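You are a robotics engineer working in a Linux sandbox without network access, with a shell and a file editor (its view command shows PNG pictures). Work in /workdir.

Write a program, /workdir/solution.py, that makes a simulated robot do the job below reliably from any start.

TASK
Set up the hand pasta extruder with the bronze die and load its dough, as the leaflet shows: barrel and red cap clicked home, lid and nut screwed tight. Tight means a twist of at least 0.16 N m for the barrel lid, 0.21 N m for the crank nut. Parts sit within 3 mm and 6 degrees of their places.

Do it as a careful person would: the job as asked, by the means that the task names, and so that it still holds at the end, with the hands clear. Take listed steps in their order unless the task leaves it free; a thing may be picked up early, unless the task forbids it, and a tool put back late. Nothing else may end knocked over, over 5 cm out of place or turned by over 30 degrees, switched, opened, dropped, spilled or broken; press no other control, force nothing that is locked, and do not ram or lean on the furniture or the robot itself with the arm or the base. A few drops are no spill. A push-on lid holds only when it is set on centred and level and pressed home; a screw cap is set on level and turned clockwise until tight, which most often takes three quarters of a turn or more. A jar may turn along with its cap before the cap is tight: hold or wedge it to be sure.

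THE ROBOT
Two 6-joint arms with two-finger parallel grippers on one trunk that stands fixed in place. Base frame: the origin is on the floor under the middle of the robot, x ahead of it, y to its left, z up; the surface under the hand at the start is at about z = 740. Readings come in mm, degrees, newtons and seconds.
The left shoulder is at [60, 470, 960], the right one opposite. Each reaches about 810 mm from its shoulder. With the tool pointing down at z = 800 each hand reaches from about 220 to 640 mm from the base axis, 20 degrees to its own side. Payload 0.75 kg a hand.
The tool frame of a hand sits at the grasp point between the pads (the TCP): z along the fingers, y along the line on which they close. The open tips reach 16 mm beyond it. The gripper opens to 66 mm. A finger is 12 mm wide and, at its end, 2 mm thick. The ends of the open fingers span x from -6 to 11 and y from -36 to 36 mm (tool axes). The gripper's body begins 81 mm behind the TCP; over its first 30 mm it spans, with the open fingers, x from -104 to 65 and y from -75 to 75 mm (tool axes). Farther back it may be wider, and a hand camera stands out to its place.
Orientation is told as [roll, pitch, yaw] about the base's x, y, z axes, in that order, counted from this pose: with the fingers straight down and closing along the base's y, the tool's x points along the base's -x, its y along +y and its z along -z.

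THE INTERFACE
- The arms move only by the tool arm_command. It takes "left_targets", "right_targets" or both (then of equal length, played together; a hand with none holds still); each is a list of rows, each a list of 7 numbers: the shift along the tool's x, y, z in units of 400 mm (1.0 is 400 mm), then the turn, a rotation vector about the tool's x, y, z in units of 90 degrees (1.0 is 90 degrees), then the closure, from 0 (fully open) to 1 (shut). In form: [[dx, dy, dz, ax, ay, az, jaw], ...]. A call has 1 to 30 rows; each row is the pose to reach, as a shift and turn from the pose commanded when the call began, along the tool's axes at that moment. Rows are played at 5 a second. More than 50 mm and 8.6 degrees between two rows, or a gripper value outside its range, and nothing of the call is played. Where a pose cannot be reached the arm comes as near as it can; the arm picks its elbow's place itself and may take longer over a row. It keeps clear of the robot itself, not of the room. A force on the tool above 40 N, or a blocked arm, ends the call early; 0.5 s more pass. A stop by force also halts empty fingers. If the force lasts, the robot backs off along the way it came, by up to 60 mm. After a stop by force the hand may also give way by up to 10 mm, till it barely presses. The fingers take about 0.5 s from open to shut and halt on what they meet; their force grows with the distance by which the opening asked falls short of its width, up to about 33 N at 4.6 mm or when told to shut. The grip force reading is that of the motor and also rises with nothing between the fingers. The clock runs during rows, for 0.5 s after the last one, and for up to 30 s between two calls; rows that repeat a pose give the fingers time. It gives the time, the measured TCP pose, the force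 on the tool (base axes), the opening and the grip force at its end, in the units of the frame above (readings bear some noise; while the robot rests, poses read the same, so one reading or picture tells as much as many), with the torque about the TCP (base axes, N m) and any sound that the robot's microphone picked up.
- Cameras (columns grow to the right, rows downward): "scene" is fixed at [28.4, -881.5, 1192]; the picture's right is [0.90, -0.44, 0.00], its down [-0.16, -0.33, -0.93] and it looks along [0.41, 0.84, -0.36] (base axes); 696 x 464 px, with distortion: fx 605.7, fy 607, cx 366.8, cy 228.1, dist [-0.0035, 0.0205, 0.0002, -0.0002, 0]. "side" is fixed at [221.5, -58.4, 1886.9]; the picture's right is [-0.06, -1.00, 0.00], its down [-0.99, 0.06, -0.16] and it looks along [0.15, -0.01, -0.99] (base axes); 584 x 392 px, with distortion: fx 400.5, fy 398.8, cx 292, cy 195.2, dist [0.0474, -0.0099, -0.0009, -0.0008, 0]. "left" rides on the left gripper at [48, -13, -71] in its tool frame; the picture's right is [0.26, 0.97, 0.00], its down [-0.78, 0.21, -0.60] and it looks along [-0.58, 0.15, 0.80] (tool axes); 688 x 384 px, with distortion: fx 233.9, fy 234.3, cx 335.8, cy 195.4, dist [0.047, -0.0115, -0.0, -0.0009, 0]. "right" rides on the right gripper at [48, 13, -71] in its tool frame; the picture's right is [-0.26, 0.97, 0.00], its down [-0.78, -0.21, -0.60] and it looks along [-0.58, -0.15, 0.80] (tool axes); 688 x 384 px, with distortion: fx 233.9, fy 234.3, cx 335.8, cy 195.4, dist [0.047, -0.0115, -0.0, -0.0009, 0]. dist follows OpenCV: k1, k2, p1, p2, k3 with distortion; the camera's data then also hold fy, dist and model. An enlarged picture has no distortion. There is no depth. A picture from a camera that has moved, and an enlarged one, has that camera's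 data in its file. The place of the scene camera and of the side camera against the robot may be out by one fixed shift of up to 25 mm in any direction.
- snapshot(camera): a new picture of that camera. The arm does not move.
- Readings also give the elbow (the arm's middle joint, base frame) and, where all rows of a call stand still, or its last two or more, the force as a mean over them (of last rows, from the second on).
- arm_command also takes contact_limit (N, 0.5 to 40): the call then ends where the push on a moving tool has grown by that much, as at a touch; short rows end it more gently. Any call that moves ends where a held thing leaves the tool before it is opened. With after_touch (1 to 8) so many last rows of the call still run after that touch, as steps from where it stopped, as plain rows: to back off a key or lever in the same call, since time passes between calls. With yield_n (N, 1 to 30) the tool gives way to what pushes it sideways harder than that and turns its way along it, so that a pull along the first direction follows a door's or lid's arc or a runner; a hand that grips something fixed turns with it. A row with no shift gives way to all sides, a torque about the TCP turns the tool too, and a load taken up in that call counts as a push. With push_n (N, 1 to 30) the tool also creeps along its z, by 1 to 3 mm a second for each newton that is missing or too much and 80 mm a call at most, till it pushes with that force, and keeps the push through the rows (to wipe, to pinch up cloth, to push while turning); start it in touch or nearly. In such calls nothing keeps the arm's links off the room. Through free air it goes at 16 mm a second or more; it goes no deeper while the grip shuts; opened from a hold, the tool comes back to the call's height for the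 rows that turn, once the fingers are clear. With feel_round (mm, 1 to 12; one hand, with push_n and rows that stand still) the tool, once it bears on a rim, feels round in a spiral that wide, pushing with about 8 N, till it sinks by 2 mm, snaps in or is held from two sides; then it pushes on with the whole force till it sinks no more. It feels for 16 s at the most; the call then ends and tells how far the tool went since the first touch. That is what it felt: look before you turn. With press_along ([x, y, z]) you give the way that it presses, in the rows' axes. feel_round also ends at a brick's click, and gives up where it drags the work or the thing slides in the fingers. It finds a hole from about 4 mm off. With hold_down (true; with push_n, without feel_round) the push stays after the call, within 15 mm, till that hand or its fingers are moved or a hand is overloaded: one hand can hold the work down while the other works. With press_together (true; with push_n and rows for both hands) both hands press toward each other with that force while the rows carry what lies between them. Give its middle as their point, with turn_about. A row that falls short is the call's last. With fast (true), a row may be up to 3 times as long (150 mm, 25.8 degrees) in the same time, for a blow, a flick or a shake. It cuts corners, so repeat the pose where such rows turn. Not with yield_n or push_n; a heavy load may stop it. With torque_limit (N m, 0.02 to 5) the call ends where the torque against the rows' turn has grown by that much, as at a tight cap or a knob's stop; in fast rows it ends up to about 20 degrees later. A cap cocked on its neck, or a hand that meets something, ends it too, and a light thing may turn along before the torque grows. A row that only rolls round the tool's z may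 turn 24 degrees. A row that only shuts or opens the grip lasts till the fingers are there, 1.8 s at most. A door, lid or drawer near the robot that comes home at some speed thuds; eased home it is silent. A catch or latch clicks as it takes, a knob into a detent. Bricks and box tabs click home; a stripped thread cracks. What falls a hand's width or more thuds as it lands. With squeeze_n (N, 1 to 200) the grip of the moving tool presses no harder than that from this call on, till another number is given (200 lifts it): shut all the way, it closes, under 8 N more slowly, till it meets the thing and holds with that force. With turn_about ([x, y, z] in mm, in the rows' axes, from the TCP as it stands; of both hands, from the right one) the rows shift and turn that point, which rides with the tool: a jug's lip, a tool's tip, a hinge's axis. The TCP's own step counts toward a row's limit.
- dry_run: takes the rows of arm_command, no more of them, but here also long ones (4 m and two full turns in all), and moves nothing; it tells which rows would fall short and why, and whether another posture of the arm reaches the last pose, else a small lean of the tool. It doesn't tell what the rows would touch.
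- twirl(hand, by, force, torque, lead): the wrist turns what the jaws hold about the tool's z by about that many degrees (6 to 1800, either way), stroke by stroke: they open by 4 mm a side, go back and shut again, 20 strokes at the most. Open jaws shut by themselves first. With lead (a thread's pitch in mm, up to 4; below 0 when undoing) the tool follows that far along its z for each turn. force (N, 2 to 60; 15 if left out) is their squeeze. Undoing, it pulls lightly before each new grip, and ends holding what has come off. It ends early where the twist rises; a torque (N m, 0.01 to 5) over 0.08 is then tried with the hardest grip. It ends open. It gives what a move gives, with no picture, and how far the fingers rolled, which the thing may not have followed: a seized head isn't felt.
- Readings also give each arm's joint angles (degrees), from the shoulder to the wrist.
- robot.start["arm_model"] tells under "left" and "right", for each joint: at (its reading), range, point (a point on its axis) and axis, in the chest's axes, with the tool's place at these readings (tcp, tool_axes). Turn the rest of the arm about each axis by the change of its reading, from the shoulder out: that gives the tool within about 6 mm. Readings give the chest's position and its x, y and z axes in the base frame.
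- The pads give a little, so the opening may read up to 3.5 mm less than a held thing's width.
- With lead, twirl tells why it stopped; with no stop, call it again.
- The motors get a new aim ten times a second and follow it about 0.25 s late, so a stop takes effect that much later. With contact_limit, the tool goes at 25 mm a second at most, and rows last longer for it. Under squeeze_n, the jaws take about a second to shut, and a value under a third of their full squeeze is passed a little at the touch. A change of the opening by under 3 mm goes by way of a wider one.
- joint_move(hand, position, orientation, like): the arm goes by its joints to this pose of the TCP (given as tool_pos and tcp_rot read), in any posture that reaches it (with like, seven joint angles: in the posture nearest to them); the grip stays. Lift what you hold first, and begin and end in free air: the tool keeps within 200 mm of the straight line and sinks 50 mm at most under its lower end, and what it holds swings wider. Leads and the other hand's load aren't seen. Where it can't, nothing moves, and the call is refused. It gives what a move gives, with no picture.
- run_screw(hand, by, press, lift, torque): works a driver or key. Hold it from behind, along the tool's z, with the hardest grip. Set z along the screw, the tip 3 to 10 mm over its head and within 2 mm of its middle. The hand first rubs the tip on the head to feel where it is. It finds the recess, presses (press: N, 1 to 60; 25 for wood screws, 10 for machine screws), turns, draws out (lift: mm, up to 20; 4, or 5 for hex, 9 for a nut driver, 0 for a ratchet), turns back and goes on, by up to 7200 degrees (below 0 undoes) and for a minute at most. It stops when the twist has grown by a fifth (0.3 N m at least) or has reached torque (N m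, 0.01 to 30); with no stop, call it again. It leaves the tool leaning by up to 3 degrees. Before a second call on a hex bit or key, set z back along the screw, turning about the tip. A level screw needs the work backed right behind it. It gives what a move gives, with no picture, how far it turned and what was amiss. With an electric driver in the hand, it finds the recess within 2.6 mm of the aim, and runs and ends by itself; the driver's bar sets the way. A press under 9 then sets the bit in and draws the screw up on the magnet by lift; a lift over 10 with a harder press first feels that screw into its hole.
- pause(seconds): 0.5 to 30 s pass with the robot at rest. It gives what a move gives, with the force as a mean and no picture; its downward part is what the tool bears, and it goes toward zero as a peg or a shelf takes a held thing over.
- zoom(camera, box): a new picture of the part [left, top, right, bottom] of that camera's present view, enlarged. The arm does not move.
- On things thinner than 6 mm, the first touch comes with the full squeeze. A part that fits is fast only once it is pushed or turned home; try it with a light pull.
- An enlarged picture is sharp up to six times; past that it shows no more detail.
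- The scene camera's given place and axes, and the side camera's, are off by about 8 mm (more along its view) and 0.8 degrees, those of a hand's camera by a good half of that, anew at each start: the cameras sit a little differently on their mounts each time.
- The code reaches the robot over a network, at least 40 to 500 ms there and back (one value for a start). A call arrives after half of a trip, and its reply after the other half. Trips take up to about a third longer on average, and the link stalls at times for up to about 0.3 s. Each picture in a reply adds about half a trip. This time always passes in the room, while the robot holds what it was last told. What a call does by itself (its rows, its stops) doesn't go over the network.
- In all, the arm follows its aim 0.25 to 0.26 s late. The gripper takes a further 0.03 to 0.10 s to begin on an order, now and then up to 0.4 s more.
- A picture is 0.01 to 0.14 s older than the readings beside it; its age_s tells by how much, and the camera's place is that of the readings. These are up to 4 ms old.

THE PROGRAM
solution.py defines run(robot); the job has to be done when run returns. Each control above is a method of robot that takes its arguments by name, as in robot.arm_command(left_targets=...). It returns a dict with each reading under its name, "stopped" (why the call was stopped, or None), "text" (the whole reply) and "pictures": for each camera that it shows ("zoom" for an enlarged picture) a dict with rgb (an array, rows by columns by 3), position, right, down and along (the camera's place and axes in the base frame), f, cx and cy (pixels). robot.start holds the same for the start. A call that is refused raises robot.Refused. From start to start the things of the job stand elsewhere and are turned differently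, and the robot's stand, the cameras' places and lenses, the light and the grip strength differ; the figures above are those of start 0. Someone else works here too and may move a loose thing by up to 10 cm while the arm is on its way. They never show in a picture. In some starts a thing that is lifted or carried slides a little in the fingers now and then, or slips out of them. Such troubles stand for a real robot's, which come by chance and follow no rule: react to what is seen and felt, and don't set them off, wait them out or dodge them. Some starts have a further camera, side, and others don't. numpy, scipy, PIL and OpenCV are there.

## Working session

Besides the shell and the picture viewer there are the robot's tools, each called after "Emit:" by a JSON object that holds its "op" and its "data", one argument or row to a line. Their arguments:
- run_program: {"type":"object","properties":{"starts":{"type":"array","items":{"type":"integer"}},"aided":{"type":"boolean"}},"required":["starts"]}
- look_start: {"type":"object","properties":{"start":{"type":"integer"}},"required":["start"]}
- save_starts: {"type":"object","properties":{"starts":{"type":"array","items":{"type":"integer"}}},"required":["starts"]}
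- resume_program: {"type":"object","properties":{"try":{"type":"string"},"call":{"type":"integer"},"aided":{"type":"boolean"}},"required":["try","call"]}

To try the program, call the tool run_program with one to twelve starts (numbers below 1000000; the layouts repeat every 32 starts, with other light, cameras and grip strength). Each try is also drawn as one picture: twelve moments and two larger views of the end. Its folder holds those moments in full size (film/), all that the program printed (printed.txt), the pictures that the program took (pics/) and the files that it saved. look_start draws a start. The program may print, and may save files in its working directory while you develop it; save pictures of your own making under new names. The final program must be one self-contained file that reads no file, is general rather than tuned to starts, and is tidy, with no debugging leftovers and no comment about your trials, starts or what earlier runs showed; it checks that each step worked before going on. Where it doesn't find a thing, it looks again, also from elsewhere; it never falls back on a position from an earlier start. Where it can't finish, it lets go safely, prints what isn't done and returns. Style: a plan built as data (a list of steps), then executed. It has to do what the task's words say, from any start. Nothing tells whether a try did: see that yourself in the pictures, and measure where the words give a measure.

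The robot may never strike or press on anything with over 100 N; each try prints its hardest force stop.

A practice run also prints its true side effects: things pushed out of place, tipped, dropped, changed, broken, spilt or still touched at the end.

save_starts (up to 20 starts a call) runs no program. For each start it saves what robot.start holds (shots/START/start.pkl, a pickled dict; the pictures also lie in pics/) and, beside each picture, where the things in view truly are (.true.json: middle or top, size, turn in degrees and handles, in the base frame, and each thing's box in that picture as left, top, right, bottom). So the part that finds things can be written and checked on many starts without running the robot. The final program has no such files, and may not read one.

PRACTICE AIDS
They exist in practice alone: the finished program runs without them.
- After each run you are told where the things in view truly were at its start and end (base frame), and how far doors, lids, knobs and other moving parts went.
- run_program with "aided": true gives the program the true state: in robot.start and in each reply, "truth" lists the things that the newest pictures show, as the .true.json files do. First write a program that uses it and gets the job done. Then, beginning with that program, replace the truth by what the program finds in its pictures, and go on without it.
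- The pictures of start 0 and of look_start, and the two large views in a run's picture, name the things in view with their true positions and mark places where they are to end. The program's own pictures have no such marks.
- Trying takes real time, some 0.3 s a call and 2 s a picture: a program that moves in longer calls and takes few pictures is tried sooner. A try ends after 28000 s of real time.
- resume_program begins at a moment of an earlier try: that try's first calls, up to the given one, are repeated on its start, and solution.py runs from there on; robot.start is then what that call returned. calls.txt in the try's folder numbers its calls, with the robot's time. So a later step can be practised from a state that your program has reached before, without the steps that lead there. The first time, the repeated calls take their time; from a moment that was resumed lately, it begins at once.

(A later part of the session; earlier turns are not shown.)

```bash
cd /workdir && cat src/50_parts.py src/55_search.py src/70_finding.py src/75_parts_finding.py
```

```text
# ---------------------------------------------------------------- the parts

TILTS = np.arange(-150, 151, 5.0)
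ALL_ROUND = np.arange(0, 360, 15.0)


class Grip:
    """A place at which a part is held: tool poses in the part's frame, by tilt and heading.

    The fingertips reach `past` mm beyond the place, but stay above the height `low`.
    """

    def __init__(self, place, width, headings=ALL_ROUND, past=7.0, low=-99.0, squeeze=200, cost=0.0, play=6.0):
        self.place, self.width, self.squeeze, self.cost = np.array(place, float), width, squeeze, cost
        self.opening = min(width + 2 * play, 66.0)
        self.poses = pointing(place, np.array(headings, float), TILTS[:, None]) @ shift(-2, 0, past - 16)
        lowest = carry(self.poses, [(-4, 0, 16), (8, 0, 16)])[..., 2].min(-1)
        self.poses[..., 2, 3] += np.maximum(low - lowest, 0)


class Kind:
    """A sort of thing. `period` is the turn about its axis after which it looks the same; 0 if it is round."""

    def __init__(self, colour, solids, period, *grips):
        self.colour, self.shape, self.period, self.grips = colour, Shape(*solids), period, grips
        cells = self.shape.skin // np.clip(self.shape.radius / 6, 7, 14)
        self.probes = self.shape.skin[np.unique(cells, axis=0, return_index=True)[1]]

    def twins(self, pose):
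        """All poses that look like this one."""
        return pose @ turn("z", np.arange(0, 360, self.period or 5))


def peg(r, low, high, bevel, at=np.eye(4)):
    return Lathe([(0, low), (r, low), (r, high - bevel), (r - bevel, high), (0, high)], at)


def tube(inner, outer, low, high, at=np.eye(4)):
    return Lathe([(inner, low), (outer, low), (outer, high), (inner, high)], at)


POST = shift(0, 87.9)
HOPPER = shift(64)
HANDLE = shift(85.8)
DIE = Lathe([(0, 0), (23.8, 0), (24.4, 0.6), (24.4, 7.4), (6.4, 7.8), (6.4, 20.7), (5.3, 21.8), (0, 21.8)])
BOW = [(6.6, 0, 2.1), (24.2, -30, 2.1), (103.7, -30, 2.1), (131, 0, 2.1)]

KINDS = {
    "stand": Kind("slate", [
        rounded_box((-80, 100), (-100, 112), (2.7, 14.6), 4.5),
        rounded_box((58, 91.6), (-19.9, 19.9), (9, 91.1), 3.9),
        Lathe([(20.6, 65.7), (33.9, 65.7), (33.9, 91), (26.7, 91), (25.5, 90.4), (25.5, 69.4), (20.6, 69.4)]),
        box((29, 60), (-14.9, 14.9), (69.9, 88.6)),
        Lathe([(0, 14.6), (7.9, 14.6), (7.9, 52.2), (4, 52.2), (4, 82.3), (3, 83.3), (0, 83.3)], POST),
        box((-71.4, 49.7), (52, 57.8), (14.6, 19.1)),
        box((-71.4, 49.7), (-57.8, -52), (14.6, 19.1))], 360),
    "pan": Kind("plain", [
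        Lathe([(0, 0), *arc(3.9, 4.3, 4.3, -90, 0), (8.2, 20), (7, 20), *arc(5, 3.5, 2, 0, -90), (0, 1.5)],
              half=(41.8, 56.7))], 180,
        *[Grip((0, y, 12), 2, (0, 180), low=5) for y in (-64, 64)],
        *[Grip((x, y, 12), 2, (90, 270), low=5, cost=1.5) for x in (-49, 49) for y in (-40, 40)]),
    "wire arm": Kind("plain", [
        tube(4.3, 8.9, 0.4, 19.7), peg(7.4, 0.2, 23.8, 2, shift(134.6)),
        *[rod(a, b, 2.3) for a, b in zip(BOW, BOW[1:])], unseen(rod(BOW[0], BOW[-1], 0.5))], 360,
        Grip((0, 0, 10), 17.8, past=6, low=3)),
    "die": Kind("bronze", [DIE], 0, Grip((0, 0, 16), 12.8, past=5, low=10, play=4)),
    "steel die": Kind("plain", [DIE], 0),
    "cap": Kind("red", [peg(8.4, 0.4, 16.1, 2)], 0, Grip((0, 0, 9), 17, past=6, low=3)),
    "barrel": Kind("pale", [
        Lathe([(20.2, 0), (24, 0), (24.9, 0.9), (24.9, 15.2), (31.1, 15.2), (31.1, 20.3), (25, 20.3), (25, 150),
               (20.2, 150)]),
        Lathe([(0, 27), (20.8, 27), (20.8, 105), (17.3, 105), (17.3, 30), (0, 30)], HOPPER),
        Hull([(x, y, z) for y in (-12.3, 12.3) for x, z in ((22, 22.8), (47, 22.8), (22, 60.6), (47, 86.2))])], 360,
        Grip((0, 0, 130), 50, past=10, play=8)),
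    "funnel": Kind("pale", [
        Lathe([(21.6, 0.4), (24.6, 0.4), (24.6, 8), (29.6, 36), (26.4, 36), (17.4, 8), (21.6, 8)], crease=60)], 0,
        Grip((0, 0, 34), 57, past=10)),
    "auger": Kind("plain", [
        tube(0, 7, 0, 155.1), box((-4.7, 4.7), (-4.7, 4.7), (155.1, 175.6)), peg(2.7, 175.6, 188.8, 1),
        Flight(19.2, 4.3, 125.8, 24, 0, 2), box((-18, 18), (-2, 2), (0, 4)), box((-2, 2), (-18, 18), (0, 4))], 90,
        Grip((0, 0, 148), 14)),
    "lid": Kind("pale", [
        Lathe([(26, 0.5), (29.5, 0.5), (29.5, 17.6), (11.9, 17.8), (11.9, 29.7), (7.7, 29.7), (7.7, 13), (26, 13)])], 0,
        Grip((0, 0, 10), 59, past=8, low=3)),
    "crank": Kind("plain", [
        tube(0, 10.9, 0, 21.6), box((8, 95.2), (-6.4, 6.4), (16, 21.7)),
        Lathe([(0, 21.7), (9.4, 21.7), (10.9, 23.7), (10.9, 61.7), (6.9, 65.7), (0, 65.7)], HANDLE)], 360,
        Grip((85.8, 0, 42), 21.8)),
    "nut": Kind("black", [Lathe([(0, 0.4), (14.1, 0.4), (14.1, 13.4), (11, 18), (0, 18)], crease=30)], 0,
                Grip((0, 0, 9), 28, past=6, low=3)),
    "ball": Kind("yellow", [Lathe([(0, 0), *arc(0, 15.3, 15.5, -75, 75, 11), (0, 30.6)])], 0,
                 Grip((0, 0, 15), 31, past=4, squeeze=8, play=4)),
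    "pusher": Kind("pale", [
        Lathe([(0, 0), (14.6, 0), (16.1, 1.5), (16.1, 5.6), (0, 5.6)]), tube(0, 16.1, 40.5, 44.7),
        box((-15.5, 15.5), (-1.5, 1.5), (5.6, 40.5)), box((-1.5, 1.5), (-15.5, 15.5), (5.6, 40.5)),
        box((-6, 6), (-8, 8), (44.7, 54)), tube(14.4, 20.7, -5.9, 5.9, shift(z=72) @ turn("y", 90))], 180,
        Grip((0, 0, 88), 12, (90, 270), past=10), Grip((0, 0, 72), 41.4, (0, 180), cost=1)),
    "board": Kind("floury", [box((-55, 55), (-35, 35), (0, 8))], 180),
    "block": Kind("beech", [box((-85, 85), (-38, 38), (0, 20))], 180),
    "leaflet": Kind("plain", [Hull([(x, y, z) for y in (-230, 230) for x, z in ((0, 0), (150, 266), (300, 0))], 6)], 360),
    "wall": Kind("plain", [Hull(list(itertools.product((-700, 700), (0, 100), (0, 900))), 200)], 360),
}


class Part(Body):
    """A thing on the table; its name ends with that of its kind."""

    def __init__(self, name, pose):
        self.kind = KINDS.get(name) or KINDS[name.split()[-1]]
        super().__init__(self.kind.shape, pose, name=name)

    @property
    def points(self):
        return carry(self.pose, self.kind.probes)
# ---------------------------------------------------------------- searching by colour

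# Ranges of lightness, warmth and greenness (logarithmic), counted from those of the table's wood.
COLOURS = {
    "plain": ((-1.5, 3), (-1.4, -0.28), (-0.15, 0.1)),
    "pale": ((0.1, 3), (-1.4, -0.33), (-0.15, 0.1)),
    "black": ((-3, -0.05), (-1.4, -0.28), (-0.15, 0.1)),
    "slate": ((-0.8, 0.65), (-1.4, -0.48), (-0.15, 0.1)),
    "red": ((-1.5, 1), (0, 2), (-2, -0.22)),
    "yellow": ((0.1, 2), (-0.25, 0.32), (0.09, 0.4)),
    "bronze": ((-1, 0.9), (0.22, 1.2), (0.05, 0.4)),
    "beech": ((0.25, 1.3), (-0.2, 0.2), (-0.02, 0.09)),
    "floury": ((0.3, 2), (-0.7, 0.2), (-0.1, 0.1)),
}
LEVELS = np.array([2, 7, 13, 20, 30, 42, 56, 72, 90, 110, 135, 160.0])


class Palette:
    """Which pixels of a view have which colour. Those that show the robot are left out."""

    def __init__(self, view):
        self.view = view
        columns, rows = (np.arange(4, n, 8) for n in view.size)
        rays = view.rays(np.stack(np.meshgrid(columns, rows), -1)).reshape(-1, 3)
        ends = view.eye + rays * ((view.eye[2] - TABLE) / np.maximum(-rays[:, 2:], 0.1))
        robot = [screen for screen in view.screens if not isinstance(screen, Part)]
        free = np.uint8(~screened(ends, view.eye, robot)).reshape(len(rows), -1)
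        free = cv2.erode(free, np.ones((3, 3), np.uint8))
        self.free = cv2.resize(free * 255, tuple(view.size), interpolation=cv2.INTER_NEAREST)
        shades = np.log(cv2.GaussianBlur(view.rgb.astype(np.float32), (0, 0), 0.7) + 8)
        shades = shades @ np.float32([[0.3, 1, -0.5], [0.55, 0, 1], [0.15, -1, -0.5]])
        wood = shades[np.ix_(rows, columns)].reshape(-1, 3)
        wood = wood[(free.ravel() > 0) & (np.abs(wood[:, 1] - 0.55) < 0.3) & on_table(ends)]
        wood = np.median(wood, 0) if len(wood) > 20 else np.array([4.4, 0.47, 0.02])
        self.masks = {name: np.packbits(cv2.inRange(shades, *(np.array(ranges).T + wood)) & self.free)
                      for name, ranges in COLOURS.items()}

    def mask(self, colour):
        return np.unpackbits(self.masks[colour], count=self.free.size).reshape(self.free.shape) * np.uint8(255)

    def levels(self, colour, corner, cell, size):
        """For each cell of a grid and each height: whether it has the colour, and whether it is seen at all."""
        lens = np.array([[self.view.f, 0, self.view.centre[0]], [0, self.view.f, self.view.centre[1]], [0, 0, 1]])
        picture = np.dstack([self.mask(colour), self.free])
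        layers = []
        for z in LEVELS:
            plane = [[cell, 0, corner[0]], [0, cell, corner[1]], [0, 0, TABLE + z], [0, 0, 1]]
            mapping = lens @ inv(self.view.camera.pose)[:3] @ plane
            ahead = np.add.outer(np.arange(size[1]) * mapping[2, 1], np.arange(size[0]) * mapping[2, 0]) > -mapping[2, 2]
            layers.append(cv2.warpPerspective(picture, mapping, size, flags=cv2.WARP_INVERSE_MAP) * ahead[..., None])
        return np.array(layers, np.uint16)


def on_table(points):
    return (np.abs(points[..., :2] - WORK_MIDDLE) < WORK_HALF).all(-1)


def places(kind, rest, palettes, middle=WORK_MIDDLE, half=WORK_HALF, count=4):
    """Likely (score, pose) of a thing that rests on the table in a given way, best first."""
    cell = 5.0 if kind.shape.radius > 95 else 2.5
    rest = shift(*-carry(rest, kind.shape.middle)[:2]) @ rest
    pad = int((kind.shape.radius + 6 * cell) / cell)
    size = np.int32(2 * np.ones(2) * half / cell) + 1
    corner = np.asarray(middle)[:2] - half
    hits = sum(palette.levels(kind.colour, corner - pad * cell, cell, tuple(size + 2 * pad)) for palette in palettes)
    votes = np.int16(100 * (hits[..., 0] + np.float32(20)) / (hits[..., 1] + np.float32(100)))

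    random = np.random.default_rng(0)
    skin = carry(rest, random.permutation(kind.shape.skin)[:2500])
    around = random.choice(skin, 900) + 3 * cell * unit(random.normal(size=(900, 3)) * [1, 1, 0])
    inside, around = skin[:50], np.resize(around[cdist(around[:, :2], skin[:, :2]).min(1) > 2 * cell], (50, 3))
    points, signs = np.r_[inside, around], [1] * len(inside) + [-1] * len(around)
    layers = np.abs(points[:, 2:] - LEVELS).argmin(1)
    period = 360 if lean(rest) > 1 else kind.period
    yaws = np.arange(0, period or 1, 6 if kind.shape.radius > 60 else 12)
    best, which = np.zeros(size[::-1], np.int16), np.zeros(size[::-1], np.int16)
    for yaw in yaws:
        total = np.zeros_like(best)
        for (i, j), k, sign in zip(np.int32(carry(turn("z", yaw), points)[:, :2] / cell + pad + 0.5), layers, signs):
            (np.add if sign > 0 else np.subtract)(total, votes[k, j:j + size[1], i:i + size[0]], total)
        which[total > best] = yaw
        best = np.maximum(best, total)
    found = []
    for _ in range(count):
        j, i = np.unravel_index(best.argmax(), best.shape)
        found.append((best[j, i] / 100 / len(inside),
                      shift(*(corner + cell * np.array([i, j])), TABLE) @ turn("z", float(which[j, i])) @ rest))
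        cv2.circle(best, (int(i), int(j)), int(min(kind.shape.radius, 30) / cell), 0, -1)
    return found
# ---------------------------------------------------------------- finding things

OVERLOOKS = [((300, 140, 1080), (-22, -6, 10, 26)), ((390, 400, 1070), (20, 4, -12, -27))]
PARKING = (290, 500, 1090)


def own_side(hand, place):
    return np.multiply(place, [1, 1 if hand.side == "left" else -1, 1])


def park(hand):
    posture = hand.linkage.joints(pointing(own_side(hand, PARKING), 0, 10))
    if np.abs(posture - hand.joints).max() > 5:
        hand.travel(posture)


def overlook(hand):
    """Wide views of the table from above, each with the posture in which it was taken."""
    shots = []
    for place, tilts in OVERLOOKS:
        for tilt in tilts:
            pose = pointing(own_side(hand, place), 0, tilt)
            hand.travel(hand.linkage.solve(inv(hand.linkage.shoulder) @ pose))
            shots.append((hand.joints, Palette(hand.zoom())))
    return shots


def sight_stand(hand, guess):
    """The stand's pose as this hand sees it, the camera's pose against it, and the covariance of that."""
    stand, known = Part("stand", guess), len(hand.linkage.sightings)
    view = hand.zoom(stand.points, 20 if known > 2 else 50)
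    view.screens = [screen for screen in view.screens if screen.name != "stand"]
    spot = places(stand.kind, np.eye(4), [Palette(view)], stand.middle, 70, 1)[0][1] @ shift(*stand.shape.middle)
    yaws = [bearing(guess[:, 0])] if known else sorted(wrap(bearing(spot[:, 0]) + np.arange(0, 360, 90)), key=abs)
    believed = view.camera.pose
    for dx, dy, yaw in itertools.product((0, -18, 18), (0, -18, 18), yaws):
        stand.pose = shift(dx, dy) @ shift(*spot[:3, 3]) @ turn("z", yaw) @ shift(*-stand.shape.middle)
        view.camera.pose = believed
        fit([(view, stand)], {stand: loose(15, 8, 2, 8)}, (16, 10, 6))
        level = shift(*stand.pose[:2, 3], TABLE) @ turn("z", bearing(stand.pose[:, 0]))
        stand.pose, view.camera.pose = level, level @ inv(stand.pose) @ believed
        spread = fit([(view, stand)], {view.camera: loose(30, 30, 5, 5)}, (5, 3, 1.5, 0.8), 600)[view.camera]
        if Outline(view, stand, 600).support() > 0.62:
            return stand.pose, view.camera.pose, 4 * spread
    raise Trouble("the stand is not made out")


def calibrate(hand, shots):
    """Finds the stand and looks at it from several postures to learn the arm's errors."""
    cell, linkage = hand.cell, hand.linkage
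    guesses = [pose for _, pose in places(KINDS["stand"], np.eye(4), [palette for _, palette in shots], count=3)]
    for attempt in range(16):
        stand = cell["stand"] if linkage.sightings else Part("stand", guesses[attempt // 2 % 3])
        visited = [joints for joints, _, _ in linkage.sightings]
        hand.travel(hand.vantage(stand.points, 360, 55, ignore=cell.things, unlike=visited))
        try:
            seen, camera, spread = sight_stand(hand, stand.pose)
        except Trouble:
            continue
        if not cell["stand"]:
            cell.things.append(Part("stand", seen))
        linkage.calibrate(hand.joints, cell["stand"].pose @ inv(seen) @ camera, spread)
        hand.update()
        if len(linkage.sightings) == 7:
            return
    raise Trouble("the stand is not found")


def get_bearings(cell):
    """Surveys the table and calibrates both arms. Returns the survey's palettes."""
    shots = {}
    for hand in cell.hands:
        park(hand.other)
        shots[hand] = overlook(hand)
        calibrate(hand, shots[hand])
    left, right = (hand.linkage.base()[:2, 3] for hand in cell.hands)
    drawn = np.mean([hand.linkage.shoulder[:2, 3] for hand in cell.hands], 0)
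    correction = shift(*drawn) @ turn("z", 90 - bearing(left - right)) @ shift(*-(left + right) / 2)
    cell["stand"].pose = correction @ cell["stand"].pose
    for hand in cell.hands:
        hand.linkage.recentre(correction)
        hand.update()
        for joints, palette in shots[hand]:
            palette.view.camera.pose = hand.linkage.tool(joints) @ hand.linkage.mount()
    return [palette for hand in cell.hands for _, palette in shots[hand]]
ON_TABLE = (8, 0.7, 0.2, 8)
IN_HAND = (3, 3, 4, 4)


def doubt(part, across, up, tip, spin):
    """The covariance of a part's pose; a round part is kept from turning about its axis."""
    covariance = loose(across, up, tip, spin)
    if not part.kind.period:
        axis = part.pose[:3, 2]
        keep = np.eye(3) - 0.999 * (np.eye(3) if part.kind is KINDS["ball"] else np.outer(axis, axis))
        covariance[3:, 3:] = keep @ covariance[3:, 3:] @ keep
    return covariance


def sight(hand, part, play):
    """Looks at a part from where the hand is and corrects its pose. Tells whether it was seen there."""
    view, before = hand.zoom(part.points, 12), part.pose
    fit([(view, part)], {part: doubt(part, *play)}, (8, 5, 3, 1.5, 0.8)[play[0] < 5:])
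    support = Outline(view, part).support()
    log('  sight', part.name, gap(before, part.pose), support, hand.width); show('sight' + part.name, [view], [part])  #dev
    if support < 0.6:
        part.pose = before
    return support >= 0.6


def find_again(cell, part):
    raise Trouble(f"the {part.name} is not found")
```

```bash
cd /workdir && cat src/60_hand.py
```

```text
# ---------------------------------------------------------------- a hand

def finger_section(z):
    """The x and y ranges of the finger that lies on the +y side of shut jaws."""
    t = (16 - z) / 56
    return (-4 - 16 * t, 8 + 16 * t), (0.3 + 2.2 * t, 2.2 + 19.8 * t)


FINGERS = [Shape(Hull([(x, side * y, z) for z in (16, -70) for x, y in itertools.product(*finger_section(z))], 3))
           for side in (1, -1)]
FINGER_SPHERES = np.array([(x, np.mean(ys), z, 0.55 * np.ptp(ys))
                           for z in (15, 12, 8, 3, -3, -10, -19, -30, -44, -62) for xs, ys in [finger_section(z)]
                           for x in np.linspace(xs[0] + 0.45 * np.ptp(ys), xs[1] - 0.45 * np.ptp(ys), 3)])
PALM = Spheres([(x, y, -98, 24) for x in (-9, 9) for y in (-58, -29, 0, 29, 58)],
               [(x, y, -85, 15) for x in (34, 54) for y in (-13, 13)],
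               [(x, 0, z, 32) for x in (-45, -80) for z in (-116, -135)],
               [(0, 0, z, 46) for z in (-135, -165, -200)])
FOREARM = Spheres([(0, 0, z, 48) for z in range(0, 300, 40)])
UPPER_ARM = Spheres([(0, 0, z, 70) for z in (150, 220, 290)])
PLATFORM = Body(Shape(Hull(list(itertools.product((0, 162), (-580, 580), (785, 835))), 200)), np.eye(4))
SELF_BERTH = 22.0    # the robot halts a move that comes nearer to its own body
DOWN = np.array([0, 0, -1.0, 0, 0, 0])


def paced(count):
    """Fractions of a way that take about so many rows, with a soft start and end."""
    rows = np.arange(int(count) + 3) + 1.0
    speeds = np.minimum(np.minimum(rows, rows[::-1]), 3)
    return np.cumsum(speeds) / speeds.sum()


class Hand:
    """One arm with its gripper and camera. Paths are arrays of joint readings; poses are true ones."""

    GIVE = np.array([1.33, 0.216, 0.252, 0.735, 1.55, 5.5])    # degrees for each N m

    def __init__(self, cell, side):
        self.cell, self.side = cell, side
        self.linkage = Linkage(cell.robot.start, side)
        self.lens = cell.robot.start["pictures"][side]
        self.frame = np.array(self.lens["rgb"].shape[1::-1], float)
        self.tool = Body(PALM, np.eye(4), name=side + " hand")
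        self.limbs = [Body(shape, np.eye(4), name=side + " arm") for shape in (UPPER_ARM, FOREARM)]
        self.fingers = [Body(shape, np.eye(4), self.tool, side + " finger") for shape in FINGERS]
        self.camera = Body(None, np.eye(4), self.tool)
        self.bodies = [self.tool, *self.limbs, *self.fingers]
        self.held, self.grip, self.aim, self.jaw = None, None, None, 0.0
        self.trim, self.trim_doubt = np.zeros((6, 3)), np.zeros((6, 3, 3)) + np.diag([0.02, 0.003, 0.05])
        self.read(cell.robot.start)

    @property
    def other(self):
        return next(hand for hand in self.cell.hands if hand is not self)

    def read(self, reply):
        self.reply = {key[len(self.side) + 1:]: value for key, value in reply.items() if key.startswith(self.side)}
        self.joints = self.linkage.solve(inv(self.linkage.shoulder) @ read_pose(reply, self.side))
        self.width = self.reply["gripper_width"]
        self.update()

    def ghost(self, pose):
        """The bodies that the arm would fill with its tool at another pose."""
        links = self.linkage.links(np.nan_to_num(self.linkage.joints(pose)))
        return [Body(FOREARM, links[2]), Body(PALM, pose), *[Body(f.shape, pose @ f.local) for f in self.fingers]]

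    def update(self):
        links = self.linkage.links(self.joints)
        self.limbs[0].pose, self.limbs[1].pose, self.tool.pose = links[1], links[2], links[5]
        self.camera.local = self.linkage.mount()
        self.fingers[0].local, self.fingers[1].local = shift(y=self.width / 2), shift(y=-self.width / 2)

    # ---- moving

    def sync(self):
        """Gives the arm a known aim at which it rests where it is; rows count from that aim."""
        self.aim = self.joints - self.linkage.sag(self.joints)[0] - self.trim[:, 0]
        pose = self.linkage.shoulder @ self.linkage.frames(self.aim)[-1]
        angles = Rotation.from_matrix(pose[:3, :3] @ DOWNWARD).as_euler("xyz", degrees=True)
        self.cell.call("joint_move", hand=self.side, position=pose[:3, 3].tolist(), orientation=angles.tolist(),
                       like=self.reply["joint angles"])

    def send(self, aims, **options):
        if self.aim is None:
            self.sync()
        for k in range(0, len(aims), 30):
            steps = inv(self.linkage.frames(self.aim)[-1]) @ self.linkage.frames(aims[k:k + 30])[-1]
            spins = Rotation.from_matrix(steps[:, :3, :3]).as_rotvec(degrees=True)
            rows = np.c_[steps[:, :3, 3] / 400, spins / 90, np.full(len(steps), self.jaw)]
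            reply = self.cell.call("arm_command", **{self.side + "_targets": rows.tolist()}, **options)
            if reply["stopped"]:
                self.sync()
                raise Stopped(reply["stopped"])
            self.aim = aims[k:k + 30][-1]

    def follow(self, path, wrench=None, **options):
        """Follows a path, leading each joint by its friction. A wrench (N, N m) is exerted on the way."""
        path = np.array(path)
        if self.linkage.slack(path).min() < -3 or np.abs(np.diff(path, axis=0)).max() > 30:
            raise Trouble(f"the {self.side} arm does not reach")
        ways, last = [np.zeros(6)], self.joints
        for row in path:
            moves = np.abs(row - last) > 0.02
            ways.append(np.where(moves, np.sign(row - last), ways[-1]))
            last = np.where(moves, row, last)
        hang, stick = np.linspace(self.linkage.sag(path[0]), self.linkage.sag(path[-1]), len(path)).transpose(1, 0, 2)
        rests = path - hang * (1 + self.trim[:, 2]) - self.trim[:, 0]
        aims = rests + ways[1:] * (stick + self.trim[:, 1])
        aims = np.vstack([aims, aims[-1], aims[-1]])
        if wrench is not None:
            levers = self.linkage.jacobian(path[-1], carry(self.linkage.tool(path[-1]), self.tip))
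            ramp = middles(norm(wrench), 4.0)
            shares = np.r_[ramp, np.ones(len(aims)), ramp[::-2]]
            aims = np.pad(aims, ((len(ramp), len(ramp[::2])), (0, 0)), "edge")
            aims += np.outer(shares, (wrench * np.repeat([np.degrees(0.001), 1], 3)) @ levers * self.GIVE)
        q0 = self.joints  #dev
        self.send(np.vstack([aims, rests[-1]]), **options)
        record('moves', (self.side, q0, path[-6:], len(path), ways[-1], aims[-1], rests[-1], self.joints, self.held and self.held.name, wrench, self.trim.copy(), sys._getframe(2).f_code.co_name, sys._getframe(3).f_code.co_name))  #dev
        return ways[-1]

    def learn(self, misses, ways):
        """Corrects each joint's rest, friction and sag by where a free move ended."""
        effects = np.c_[np.ones(6), -ways, self.linkage.sag(self.joints)[0]]
        for miss, effect, trim, doubt in zip(misses, effects, self.trim, self.trim_doubt):
            if effect[1]:
                gain = doubt @ effect / (effect @ doubt @ effect + 0.04)
                trim += gain * np.clip(miss, -0.5, 0.5)
                doubt -= np.outer(gain, effect @ doubt)

    @property
    def tip(self):
        """The point that has to be exact, in the tool's frame: a held part's foot, or the fingertips."""
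        return self.held.local[:3, 3] if self.held else np.array([0, 0, 9.0])

    def line(self, start, goal, fractions):
        step = gap(start, goal)
        return self.linkage.joints(np.array([nudged(start, step * t) for t in fractions]))

    def glide(self, goal, pace=12.0, wrench=None):
        """Goes straight to a pose, by `pace` mm a row."""
        step = gap(self.tool.pose, goal)
        self.follow(self.line(self.tool.pose, goal, paced(max(norm(step[:3]) / pace, norm(step[3:]) / 5))), wrench)

    def travel(self, goal):
        """Goes to a posture by a way that is clear."""
        path = []
        for start, end in itertools.pairwise(self.way_to(goal)):
            poses = self.linkage.tool(np.linspace(start, end, 9))
            steps = np.array([gap(a, b) for a, b in itertools.pairwise(poses)])
            rows = 8 * max(norm(steps[:, :3], axis=1).max() / 36, norm(steps[:, 3:], axis=1).max() / 7)
            path += list(start + np.outer(paced(max(rows, np.abs(end - start).max() / 9)), end - start))
        ways = self.follow(path)
        if not self.held:
            self.learn(self.joints - goal, ways)
        if np.abs(self.joints - goal).max() > 2.5:
            self.sync()
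            raise Trouble(f"the {self.side} arm fell short")

    def open(self, width=66.0):
        if self.jaw != 1 - width / 66:
            self.jaw = 1 - width / 66
            self.wait(3)

    def shut(self, squeeze):
        self.jaw = 1.0
        self.wait(5, squeeze_n=squeeze)

    def wait(self, rows, **options):
        if self.aim is None:
            self.sync()
        self.send(np.tile(self.aim, (rows, 1)), **options)

    # ---- keeping clear

    def room(self, path, things=None, width=None, floor=None):
        """For each posture, how near the arm and its load come to the things (30 mm at most).

        With a width, the hand is taken to be empty and that far open.
        """
        links = self.linkage.links(np.nan_to_num(path))
        finger = FINGER_SPHERES + [0, (width or self.width) / 2, 0, 0]
        tool = [PALM.rows, finger, finger * [1, -1, 1, 1]]
        if self.held and not width:
            tool.append(np.pad(carry(self.held.local, self.held.kind.probes), ((0, 0), (0, 1))))
        if things is None:
            things, floor = self.cell.but(self.held) + self.other.bodies, self.cell.floor
        places, sizes = np.array([thing.middle for thing in things]), np.array([t.shape.radius for t in things])
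        berths = [0 if isinstance(thing, Part) else SELF_BERTH for thing in things]
        room = np.full(len(path), 30.0)
        for link, rows in [(links[2], FOREARM.rows)] + [(links[5], rows) for rows in tool]:
            group = Spheres(rows)
            centres = carry(link, group.centres)
            room = np.minimum(room, (centres[..., 2] - group.radii).min(1) - (floor or 0))
            near = cdist(carry(link, [group.middle])[:, 0], places) < sizes + berths + group.radius + 30
            for thing, berth, which in zip(things, berths, near.T):
                if which.any():
                    away = thing.shape.distance(carry(inv(thing.pose), centres[which].reshape(-1, 3))) - berth
                    room[which] = np.minimum(room[which], (away.reshape(which.sum(), -1) - group.radii).min(1))
        return np.where(self.linkage.slack(path) < -3, -99, room)

    def way_to(self, goal, margin=15.0):
        """Postures from here to the goal between which the arm keeps clear."""
        random = self.cell.random
        ends = np.array([self.joints, goal])
        tight = np.minimum(self.room(ends), margin) - 1
        detours = random.uniform([-25, -35, -25, -15, -10, -20], [25, 0, 30, 15, 10, 20], (150, 6))
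        detours[:, 4] -= detours[:, 1] + detours[:, 2]
        shares = np.clip(random.uniform(-0.5, 1.5, (150, 1)), 0, 1)
        detours = ends[0] + shares * (goal - ends[0]) + detours * random.uniform(0.1, 1.2, (150, 1))
        weights = np.array([1, 1, 0.7, 0.35, 0.35, 0.2])

        def clear(a, b):
            path = np.linspace(a, b, int(norm((b - a) * weights) / 1.2) + 3)
            need = np.minimum((tight + 0.7 * cdist(path * weights, ends * weights)).min(1), margin)
            return all((self.room(path[k::4]) >= need[k::4]).all() for k in (2, 0, 1, 3) if k < len(path))

        if clear(*ends):
            return ends
        nodes = np.r_[ends, detours[(self.room(detours) > margin) & (self.linkage.slack(detours) > 0)]]
        lengths, passed = cdist(nodes * weights, nodes * weights) + 6, set()
        for _ in range(600):
            total, before = dijkstra(lengths, indices=1, return_predecessors=True)
            if np.isinf(total[0]):
                break
            way = [0]
            while way[-1] != 1:
                way.append(before[way[-1]])
            for a, b in itertools.pairwise(way):
                if (a, b) not in passed and not clear(nodes[a], nodes[b]):
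                    lengths[a, b] = lengths[b, a] = np.inf
                    break
                passed.add((a, b))
            else:
                return nodes[way]
        raise Trouble(f"no clear way for the {self.side} arm")

    def strain(self, path):
        """How awkward postures are; infinite where out of reach."""
        slack = self.linkage.slack(path)
        cost = (np.maximum(12 - slack, 0) / 8) ** 2 + (path[..., 3] / 130) ** 2 + (path[..., 5] / 200) ** 2
        return np.where(slack > 0, cost, np.inf)

    # ---- looking

    def pixels(self, points):
        """Where points of the camera's frame lie in its own, distorted picture."""
        flat = np.clip(points[:, :2] / np.maximum(points[:, 2:], 10), -1.6, 1.6)
        spread = (flat ** 2).sum(1, keepdims=True)
        flat = flat * (1 + self.lens["dist"][0] * spread + self.lens["dist"][1] * spread ** 2)
        return [self.lens["cx"], self.lens["cy"]] + self.lens["f"] * flat

    def zoom(self, points=None, border=6.0):
        """A view that just takes in the points with a border in mm; without points, all that the camera sees."""
        low, high = np.zeros(2), self.frame
        if points is not None:
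            local, border = carry(inv(self.camera.pose), points), np.array([border, border, 0])
            low, high = np.clip([self.pixels(local - border).min(0), self.pixels(local + border).max(0)], low, high)
            half = np.maximum(high - low, self.frame / 6) / 2
            middle = np.clip((low + high) / 2, half, self.frame - half)
            low, high = middle - half, middle + half
        frame = np.clip([low, high], 0, self.frame).round(1).ravel().tolist()
        picture = self.cell.robot.zoom(camera=self.side, box=frame)["pictures"]["zoom"]
        robot = [Body(body.shape, body.pose) for body in self.fingers + self.other.bodies]
        return View(picture, Body(None, self.camera.pose), robot + self.cell.things)

    def vantage(self, points, distance, slope, across=None, unlike=(), ignore=(), avoid=()):
        """A clear posture from which the camera sees the points, at about this distance and downward slope.

        A view at right angles to the direction `across` is preferred, and a posture `unlike` the given ones.
        """
        heading, tilt, roll, ahead, aside, scale = self.cell.random.uniform(
            [-180, -45, -1, 10, -10, 0.85], [180, 80, 1, 38, 10, 2.2], (8000, 6)).T
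        poses = pointing((0, 0, 0), heading, tilt, roll * (45 if slope < 65 else 170))
        sights = (poses @ turn("y", -ahead) @ turn("x", aside))[:, :3, 2]
        eyes = (points.min(0) + points.max(0)) / 2 - sights * distance * scale[:, None]
        poses[:, :3, 3] = eyes - (poses @ self.camera.local)[:, :3, 3]
        postures = self.linkage.joints(poses)
        costs = self.strain(postures) + ((np.degrees(np.arcsin(-sights[:, 2])) - slope) / 15) ** 2 + 2 * scale
        postures = np.nan_to_num(postures)
        costs += np.abs(postures - self.joints).max(1) / 90
        if across is not None:
            costs += 4 * (sights @ unit(across)) ** 2
        if len(unlike):
            costs += 200 / (cdist(postures, unlike).min(1) + 10)
        best = np.argsort(costs)[:min(200, np.isfinite(costs).sum())]
        things = self.cell.but() + self.other.bodies + list(avoid)
        best = best[self.room(postures[best], things, floor=self.cell.floor) > 15][:40] if len(best) else best
        if not len(best):
            raise Trouble(f"no place to look from for the {self.side} hand")
        screens = [thing for thing in self.cell.things + self.other.bodies if thing not in ignore]
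        some = points[::len(points) // 40 + 1]
        choice, least = None, np.inf
        for k in best:
            if costs[k] < least:
                fingers = [Body(finger.shape, poses[k] @ finger.local) for finger in self.fingers]
                pixels = self.pixels(carry(inv(poses[k] @ self.camera.local), some))
                outside = ((pixels < 12) | (pixels > self.frame - 12)).any(1)
                cost = costs[k] + 12 * (outside | screened(some, eyes[k], screens + fingers)).mean()
                choice, least = (k, cost) if cost < least else (choice, least)
        return postures[choice]


class Cell:
    """The robot and all that is known about the things in front of it."""

    def __init__(self, robot):
        self.robot, self.things, self.heard = robot, [], ""
        self.floor = TABLE + 210    # the hands stay above the tallest part until all parts are found
        self.random = np.random.default_rng(0)
        self.hands = [Hand(self, "left"), Hand(self, "right")]

    def __getitem__(self, name):
        return next((thing for thing in self.things if thing.name == name), None)

    def but(self, *left_out):
        """All that is in the way, apart from the arms and the given things."""
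        return [thing for thing in self.things if thing not in left_out] + [PLATFORM]

    def call(self, name, **arguments):
        reply = getattr(self.robot, name)(**arguments)
        for hand in self.hands:
            hand.read(reply)
        self.heard += "".join(line for line in reply["text"].splitlines() if line.startswith("heard"))
        return reply
```

```bash
cd /workdir && cat src/80_handling.py src/90_plan.py dev/base.py dev/e5.py
```

```text
# ---------------------------------------------------------------- choosing grips

STAND_OFF = 70.0
LIFT = np.array([shift(z=15), shift(z=50)])
EASY = 9.0    # the effort above which a part had better be set down and taken anew


def effort(hand, part, pose, way, grip, tools):
    """What it costs to take or leave the part at a pose, for tool poses in its frame; infinite if it cannot be done.

    `way` lists the shifts by which the held part passes on its way from that pose.
    """
    empty = [pose @ tools @ shift(z=-back) for back in (0, 8, 20, 40, STAND_OFF)]
    postures = hand.linkage.joints(np.array(empty + [step @ pose @ tools for step in way]))
    costs = hand.strain(postures).max(0) + (lean(empty[0] @ turn("x", 180)) / 60) ** 2
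    costs[np.ptp(postures, axis=0).max(-1) > 60] = np.inf
    room, ghost = np.full(costs.shape, 30.0), [Part(part.name, pose)]
    for k, batch in enumerate(postures):
        fit_so_far = np.isfinite(costs) & (room > 1)
        if fit_so_far.any():
            free = hand.room(batch[fit_so_far], hand.cell.but(part), grip.opening)
            if k < len(empty):
                free = np.minimum(free, 4 * hand.room(batch[fit_so_far], ghost, grip.opening, TABLE) - 1)
            room[fit_so_far] = np.minimum(room[fit_so_far], free)
    return np.where(room > 1, costs + 8 / np.maximum(room, 1), np.inf)


def efforts(cell, part, pose, way, alike=False):
    """The efforts for both hands and all grips; with `alike`, any pose that looks like this one will do."""
    table, period = {}, part.kind.period
    for hand, grip in itertools.product(cell.hands, part.kind.grips):
        twins = part.kind.twins(np.eye(4)) if alike and period else np.eye(4)[None]
        costs = effort(hand, part, pose, way, grip, twins[:, None, None] @ grip.poses).min(0)
        table[hand, grip] = costs.min(1, keepdims=True) if alike and not period else costs
    return table


def cheapest(taking, leaving):
    """The (cost, hand, grip, tool pose) that does best for both ends of a move."""
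    choices = []
    for (hand, grip), costs in taking.items():
        costs = costs + leaving[hand, grip] + grip.cost
        best = np.unravel_index(costs.argmin(), costs.shape)
        choices.append((costs[best], hand, grip, grip.poses[best]))
    return min(choices, key=lambda choice: choice[0])


def best_twin(hand, goal, way):
    """Of the poses that look like the goal, the one to which the held part is brought most easily."""
    part = hand.held
    twins = part.kind.twins(np.eye(4))
    costs = effort(hand, part, goal, way, hand.grip, twins @ inv(part.local))
    if np.isinf(costs.min()):
        postures = hand.linkage.joints(goal @ twins @ inv(part.local))
        costs = -np.minimum(hand.room(postures, hand.cell.but(part), hand.grip.opening), hand.linkage.slack(postures))
    return goal @ twins[costs.argmin()]


def free_spots(cell, part):
    """Roomy places on the table before the stand and to either side of it, where the part can be set down."""
    front = cell["stand"].pose[0, 3] - 245
    reach = norm((part.shape.high - part.shape.low)[:2]) / 2
    grid = np.array(list(itertools.product(np.arange(front + reach + 25, 520, 10), np.arange(-450, 451, 10.0))))
    others = np.concatenate([thing.points for thing in cell.things if thing is not part])
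    room = cKDTree(others[:, :2]).query(grid)[0] - reach
    spots = []
    for wish in ((330, 0), (380, 130), (380, -130), (400, 280), (400, -280)):
        k = (np.minimum(room, 55) - 0.2 * norm(grid - wish, axis=1)).argmax()
        if room[k] > 12 and all(norm(grid[k] - spot) > 50 for spot in spots):
            spots.append(grid[k])
    return spots


def stopover(cell, part, taking, leaving):
    """The (effort, first move, pose) of the best way to the goal by way of a place on the table."""
    best = (np.inf, None, None)
    yaws = np.arange(0, min(part.kind.period, 360) or 1, 45) if part.kind.period != 90 else [0]
    for spot, yaw in itertools.product(free_spots(cell, part), yaws):
        pose = shift(*spot, TABLE) @ turn("z", yaw) @ shift(*-part.shape.middle[:2])
        onward = cheapest(efforts(cell, part, pose, LIFT), leaving)[0]
        if onward < best[0]:
            move = cheapest(taking, efforts(cell, part, pose, LIFT, True))
            best = min(best, (move[0] + onward, move, pose), key=lambda choice: choice[0])
        if best[0] < EASY:
            break
    return best


# ---------------------------------------------------------------- handling a part

def go(hand, pose):
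    """Takes the tool to a pose by a clear way; the other arm makes room if it has to."""
    posture = hand.linkage.joints(pose)
    try:
        if hand.room([posture], hand.other.bodies)[0] < 30 or norm(pose[:3, 3] - hand.other.tool.middle) < 270:
            raise Trouble("the other arm is in the way")
        hand.travel(posture)
    except Stopped:
        raise
    except Trouble:
        park(hand.other)
        hand.travel(posture)


def close_in(hand, pose, within=2.5):
    """Moves the fingers along their length to a pose, and again with a corrected aim if they miss it."""
    offset = np.zeros(3)
    for attempt in range(3):
        if attempt:
            hand.glide(shift(*offset) @ pose @ shift(z=-25), 8)
        hand.glide(shift(*offset) @ pose, 8)
        miss = gap(hand.tool.pose, pose)[:3]
        log('  close in', miss)  #dev
        if norm(miss) < within + attempt:
            return
        offset += np.clip(0.6 * miss, -2.5, 2.5)
    raise Trouble(f"the {hand.side} hand does not get there")


def grasp(hand, part, grip):
    hand.shut(grip.squeeze)
    if not -5 < hand.width - grip.width < 2.5:
        raise Trouble(f"the {part.name} is not between the fingers")


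def take(hand, part, grip, tool):
    """Lifts a part with the tool at a given pose in its frame, unless it is no longer where it was."""
    planned = part.pose @ tool
    go(hand, planned @ shift(z=-STAND_OFF))
    hand.open()
    if not sight(hand, part, ON_TABLE):
        find_again(hand.cell, part)
    moved = gap(planned, part.pose @ tool)
    log('take', part.name, hand.side, 'tilt', 180 - lean(tool), 'moved', moved)  #dev
    if norm(moved) > 8 or norm(gap(hand.tool.pose, planned)[:3]) > STAND_OFF + 15:
        return False
    hand.open(grip.opening)
    close_in(hand, part.pose @ tool)
    grasp(hand, part, grip)
    hand.held, hand.grip = part, grip
    part.ride(hand.tool)
    part.local = shift(y=-carry(part.local, grip.place)[1]) @ part.local
    bring(hand, LIFT[-1] @ part.pose)
    check_hold(hand)
    return True


def bring(hand, pose, pace=8.0, wrench=None):
    """Moves the held part straight to a pose."""
    hand.glide(pose @ inv(hand.held.local), pace, wrench)


def check_hold(hand):
    """Measures how the part sits in the fingers."""
    part = hand.held
    if hand.width < hand.grip.width - 8 or not sight(hand, part, IN_HAND):
        raise Trouble(f"the {part.name} has slipped")


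def release(hand):
    """Opens the fingers and draws them back."""
    if hand.held:
        hand.held.ride(None)
    hand.held = None
    hand.open(hand.grip.opening)
    hand.glide(hand.tool.pose @ shift(z=-STAND_OFF), 10)


def set_down(hand, pose):
    part = hand.held
    pose = best_twin(hand, pose, LIFT)
    go(hand, LIFT[-1] @ pose @ inv(part.local))
    check_hold(hand)
    bring(hand, shift(z=15) @ pose)
    bring(hand, shift(z=-2) @ pose, 3)
    log('  set down', gap(pose, part.pose))  #dev
    release(hand)
    part.pose = pose


def fetch(cell, part, goal, way):
    """Takes up a part in a grip in which it can be brought to the goal. Returns the hand."""
    leaving = efforts(cell, part, goal, way, True)
    for _ in range(8):
        taking = efforts(cell, part, part.pose, LIFT)
        move, pose = cheapest(taking, leaving), None
        log('fetch', part.name, move[0])  #dev
        if move[0] > EASY:
            cost, first, halfway = stopover(cell, part, taking, leaving)
            log('  stopover', cost, halfway is not None and (halfway[:2, 3], bearing(halfway[:, 0])))  #dev
            if cost < move[0]:
                move, pose = first, halfway
        if np.isinf(move[0]):
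            raise Trouble(f"there is no way to grip the {part.name}")
        hand = move[1]
        if take(hand, part, *move[2:]):
            if pose is None:
                return hand
            set_down(hand, pose)
    raise Trouble(f"the {part.name} could not be taken")
# ---------------------------------------------------------------- the plan

PLAN = [
    ("slide the pan under the ring", Put("pan", "stand", shift(-8.6, 0, 14.6) @ turn("z", 90), (4.5,), 55,
                                         way=[shift(z=18), shift(-50, 0, 18), shift(-105, 0, 20)])),
    ("hang the wire arm on the post", Put("wire arm", "stand", POST @ shift(z=52.2) @ turn("z", 164.5), (31.1,), 9)),
    ("lay the bronze die in the ring", Put("die", "stand", shift(z=69.3), (21.7,), 30)),
    ("click the red cap on the post", Put("cap", "stand", POST @ shift(z=72.6), (10.3,), 9, (6, 10, 14, 20))),
    ("click the barrel into the ring", Put("barrel", "stand", shift(z=77) @ turn("z", -90), (14,), 32, (12, 16, 20, 26))),
    ("set the funnel on the hopper", Put("funnel", "barrel", HOPPER @ shift(z=97), (8,), 25)),
    ("lower the auger into the barrel", Put("auger", "barrel", shift(z=14) @ turn("z", 135), (136,), 26)),
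    ("set the lid on the barrel", Put("lid", "barrel", shift(z=147.1), (55, 29.5, 9), 30)),
    ("screw the lid tight", Screw("lid", 215.1, 3, 0.55)),
    ("put the crank on the auger", Put("crank", "auger", shift(z=155.1) @ turn("z", 90), (33.7, 20.5), 11)),
    ("set the nut on the auger", Put("nut", "auger", shift(z=183.1), (5.3,), 14)),
    ("screw the nut tight", Screw("nut", 267.3, 2, 0.55, hold_crank=True)),
    ("load the first dough ball", Load("first ball", 30)),
    ("load the second dough ball", Load("second ball", 59.5)),
    ("put the pusher on the dough", Put("pusher", "barrel", HOPPER @ shift(z=89), (44, 16), 26)),
]
# development harness: log, checkpoints, overlays
import pickle, time, os, sys, traceback, re
cv2.setNumThreads(1)
np.set_printoptions(suppress=True, linewidth=220, precision=1)
class Dev: robot=None; n=0; pic=0
def log(*a):
    r=Dev.robot
    with open('log.txt','a') as f: print(f'{r.count:4d} {r.clock:6.1f} {time.process_time():5.1f}',*[f'{x:.2f}' if isinstance(x,float) else x for x in a],file=f)
class Proxy:
    def __init__(s,robot): s._r=robot; s.start=robot.start; s.Refused=robot.Refused; s.count=0; s.clock=0.; s.truth={}; s.note(robot.start); Dev.robot=s
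    def note(s,r):
        for t in r.get('truth') or []:
            n=t['name']
            if n=='firm dough ball':
                b=[k for k in(n,n+'2') if k in s.truth]; d=[norm(np.subtract(s.truth[k]['centre'],t['centre'])) for k in b]
                n=n if not b else n+'2' if len(b)==1 and d[0]>10 else b[int(np.argmin(d))]
            s.truth[n]=t
    def __getattr__(s,name):
        def f(**kw):
            s.count+=1; r=getattr(s._r,name)(**kw); s.clock=r.get('clock',s.clock); s.note(r); s.last=r
            x=[l for l in r['text'].splitlines() if not re.match(r'(left_|right_|chest|clock|truth)',l) and l.strip()]
            k=re.sub(r'[-\d.]+','',' '.join(x))
            if name not in('zoom','snapshot') and (r.get('stopped') or k not in SEEN or re.search('sound|hear|click|thud|crack',k)): SEEN.add(k); log('TEXT',name,' | '.join(x)[:400])
            return r
        return f
SEEN=set()
TN={'small floured pan':'pan','swing wire arm':'wire arm','bronze rigatoni die':'die','hopper funnel':'funnel','feed auger':'auger','extruder crank':'crank','firm dough ball':'ball','firm dough ball2':'ball','loop pusher':'pusher','post cap':'cap','extruder barrel':'barrel','barrel lid':'lid','crank nut':'nut','steel spaghetti die':'steel die','extruder stand':'stand','dough board':'board','drying block':'block'}
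def true(name):
    t=[t for k,t in Dev.robot.truth.items() if TN.get(k)==name]
    return ' '.join(f"TRUE{x['centre']} yaw {x['yaw']} tilt {x['tilt']} z {x['foot_top_z']}" for x in t)
def truepose(t):
    n=TN[t['name']]; s=KINDS[n].shape; R=turn('z',t['yaw']+(90 if n=='stand' else 0))
    if n=='crank' and t['tilt']>45: R=R@turn('x',90)
    T=shift(*t['centre'])@R@shift(*-s.middle)
    T[2,3]=max(740,t['foot_top_z'][0])+(11 if n=='crank' else 0)
    return T
def overlay(view,bodies,k=1,most=900):
    im=cv2.resize(np.ascontiguousarray(view.rgb[:,:,::-1]),None,fx=k,fy=k,interpolation=cv2.INTER_CUBIC)
    for i,b in enumerate(bodies):
        o=Outline(view,b,most)
        if len(o.rows)<1: continue
        o.project()
        for p in (o.pixels+.5)*k-.5: cv2.circle(im,tuple(int(x) for x in np.round(p*16)),14,[(0,255,0),(255,0,255),(0,255,255),(255,255,0),(0,0,255)][i%5],-1,cv2.LINE_AA,4)
    return im
def show(tag,views,bodies):
    Dev.pic+=1; os.makedirs('o',exist_ok=True)
    cv2.imwrite(f'o/{Dev.robot.count:04d}_{tag.replace(" ","")}.jpg',np.hstack([overlay(v,bodies)[:382,:688] for v in views]),[1,88])
    record('views',(tag,Dev.robot.count,[{**viewdata(v),'rgb':cv2.imencode('.jpg',v.rgb,[1,97,cv2.IMWRITE_JPEG_SAMPLING_FACTOR,cv2.IMWRITE_JPEG_SAMPLING_FACTOR_444])[1]} for v in views],[freeze(b) for b in bodies],[freeze(b) for b in views[0].screens if isinstance(b,Part)]))
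def record(name,x):
    with open(name+'.pkl','ab') as f: pickle.dump(x,f)
def freeze(b): return dict(name=b.name,kind=[k for k,v in KINDS.items() if v is b.kind][0],pose=b.pose,rides=b.rides and b.rides.name,extra={k:v for k,v in vars(b).items() if k not in('name','kind','shape','local','rides','grip')})
def save(cell,tag):
    os.makedirs('ck',exist_ok=True)
    st=dict(start={**cell.robot.start,'pictures':{h:{**cell.robot.start['pictures'][h],'rgb':np.zeros((384,688,0))} for h in('left','right')}},count=cell.robot.count,truth=cell.robot.truth,things=[freeze(b) for b in cell.things],cell={k:v for k,v in vars(cell).items() if k not in('robot','things','hands')},
      hands=[({k:getattr(h,k) for k in('aim','jaw','trim','trim_doubt','joints','width')},vars(h.linkage),h.held and (h.held.name,h.held.kind.grips.index(h.grip))) for h in cell.hands])
    pickle.dump(st,open(f'ck/{cell.robot.count}.pkl','wb')); log('CHECKPOINT',tag)
def load(robot,path):
    st=pickle.load(open(path,'rb')); now=robot.start; robot.start=st['start']; robot.count=st['count']; robot.truth={**st['truth'],**robot.truth}
    cell=Cell(robot); vars(cell).update(st['cell'])
    for t in st['things']: p=Part({'ball':'first ball','ball2':'second ball'}.get(t['name'],t['name']),t['pose']); vars(p).update(t['extra']); cell.things.append(p)
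    for h,(a,l,held) in zip(cell.hands,st['hands']):
        vars(h).update(a); vars(h.linkage).update(l); h.update()
        if held: h.held=cell[held[0]]; h.grip=h.held.kind.grips[held[1]]; h.held.ride(h.tool)
        if now and 'left_tool_pos' in now: h.read(now)
    for t in st['things']:
        if t['rides'] and cell[t['rides']]: cell[t['name']].ride(cell[t['rides']])
    return cell
def from_truth(cell):
    T=cell.robot.truth; C=cell['stand'].pose@inv(truepose(T['extruder stand'])); cell.floor=TABLE
    for k,t in T.items():
        if k in TN and k!='extruder stand': n=TN[k]; cell.things.append(Part(n if n!='ball' else 'second ball' if cell['first ball'] else 'first ball',C@truepose(t)))
    cell.things.append(Part('leaflet',cell['stand'].pose@shift(225)))
    cell.things.append(Part('wall',cell['stand'].pose@shift(0,690)))
def viewdata(v): return dict(rgb=v.rgb,f=v.f,cx=v.centre[0],cy=v.centre[1],pose=v.camera.pose,robot=[([PALM,FOREARM,UPPER_ARM,*FINGERS].index(b.shape),b.pose) for b in v.screens if not isinstance(b,Part)])
def run(robot):
    robot=Proxy(robot)
    try: experiment(robot)
    except Exception: log(traceback.format_exc()); print(traceback.format_exc().splitlines()[-1])
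    log('END')
def brief(*names):
    T={TN.get(k):t for k,t in Dev.robot.truth.items()}
    return ' '.join(f"{n}{[int(x) for x in T[n]['centre']]} y{T[n]['yaw']:.0f} t{T[n]['tilt']}" for n in names if n in T)
def experiment(robot):
    cell=load(robot,'/workdir/runs/022_start0/ck/340.pkl')
    release(cell.hands[1]); cell['nut'].ride(cell['auger'])
    for text,step in PLAN[11:]:
        log('STEP',text); cell.heard=''; step(cell); save(cell,text)
```

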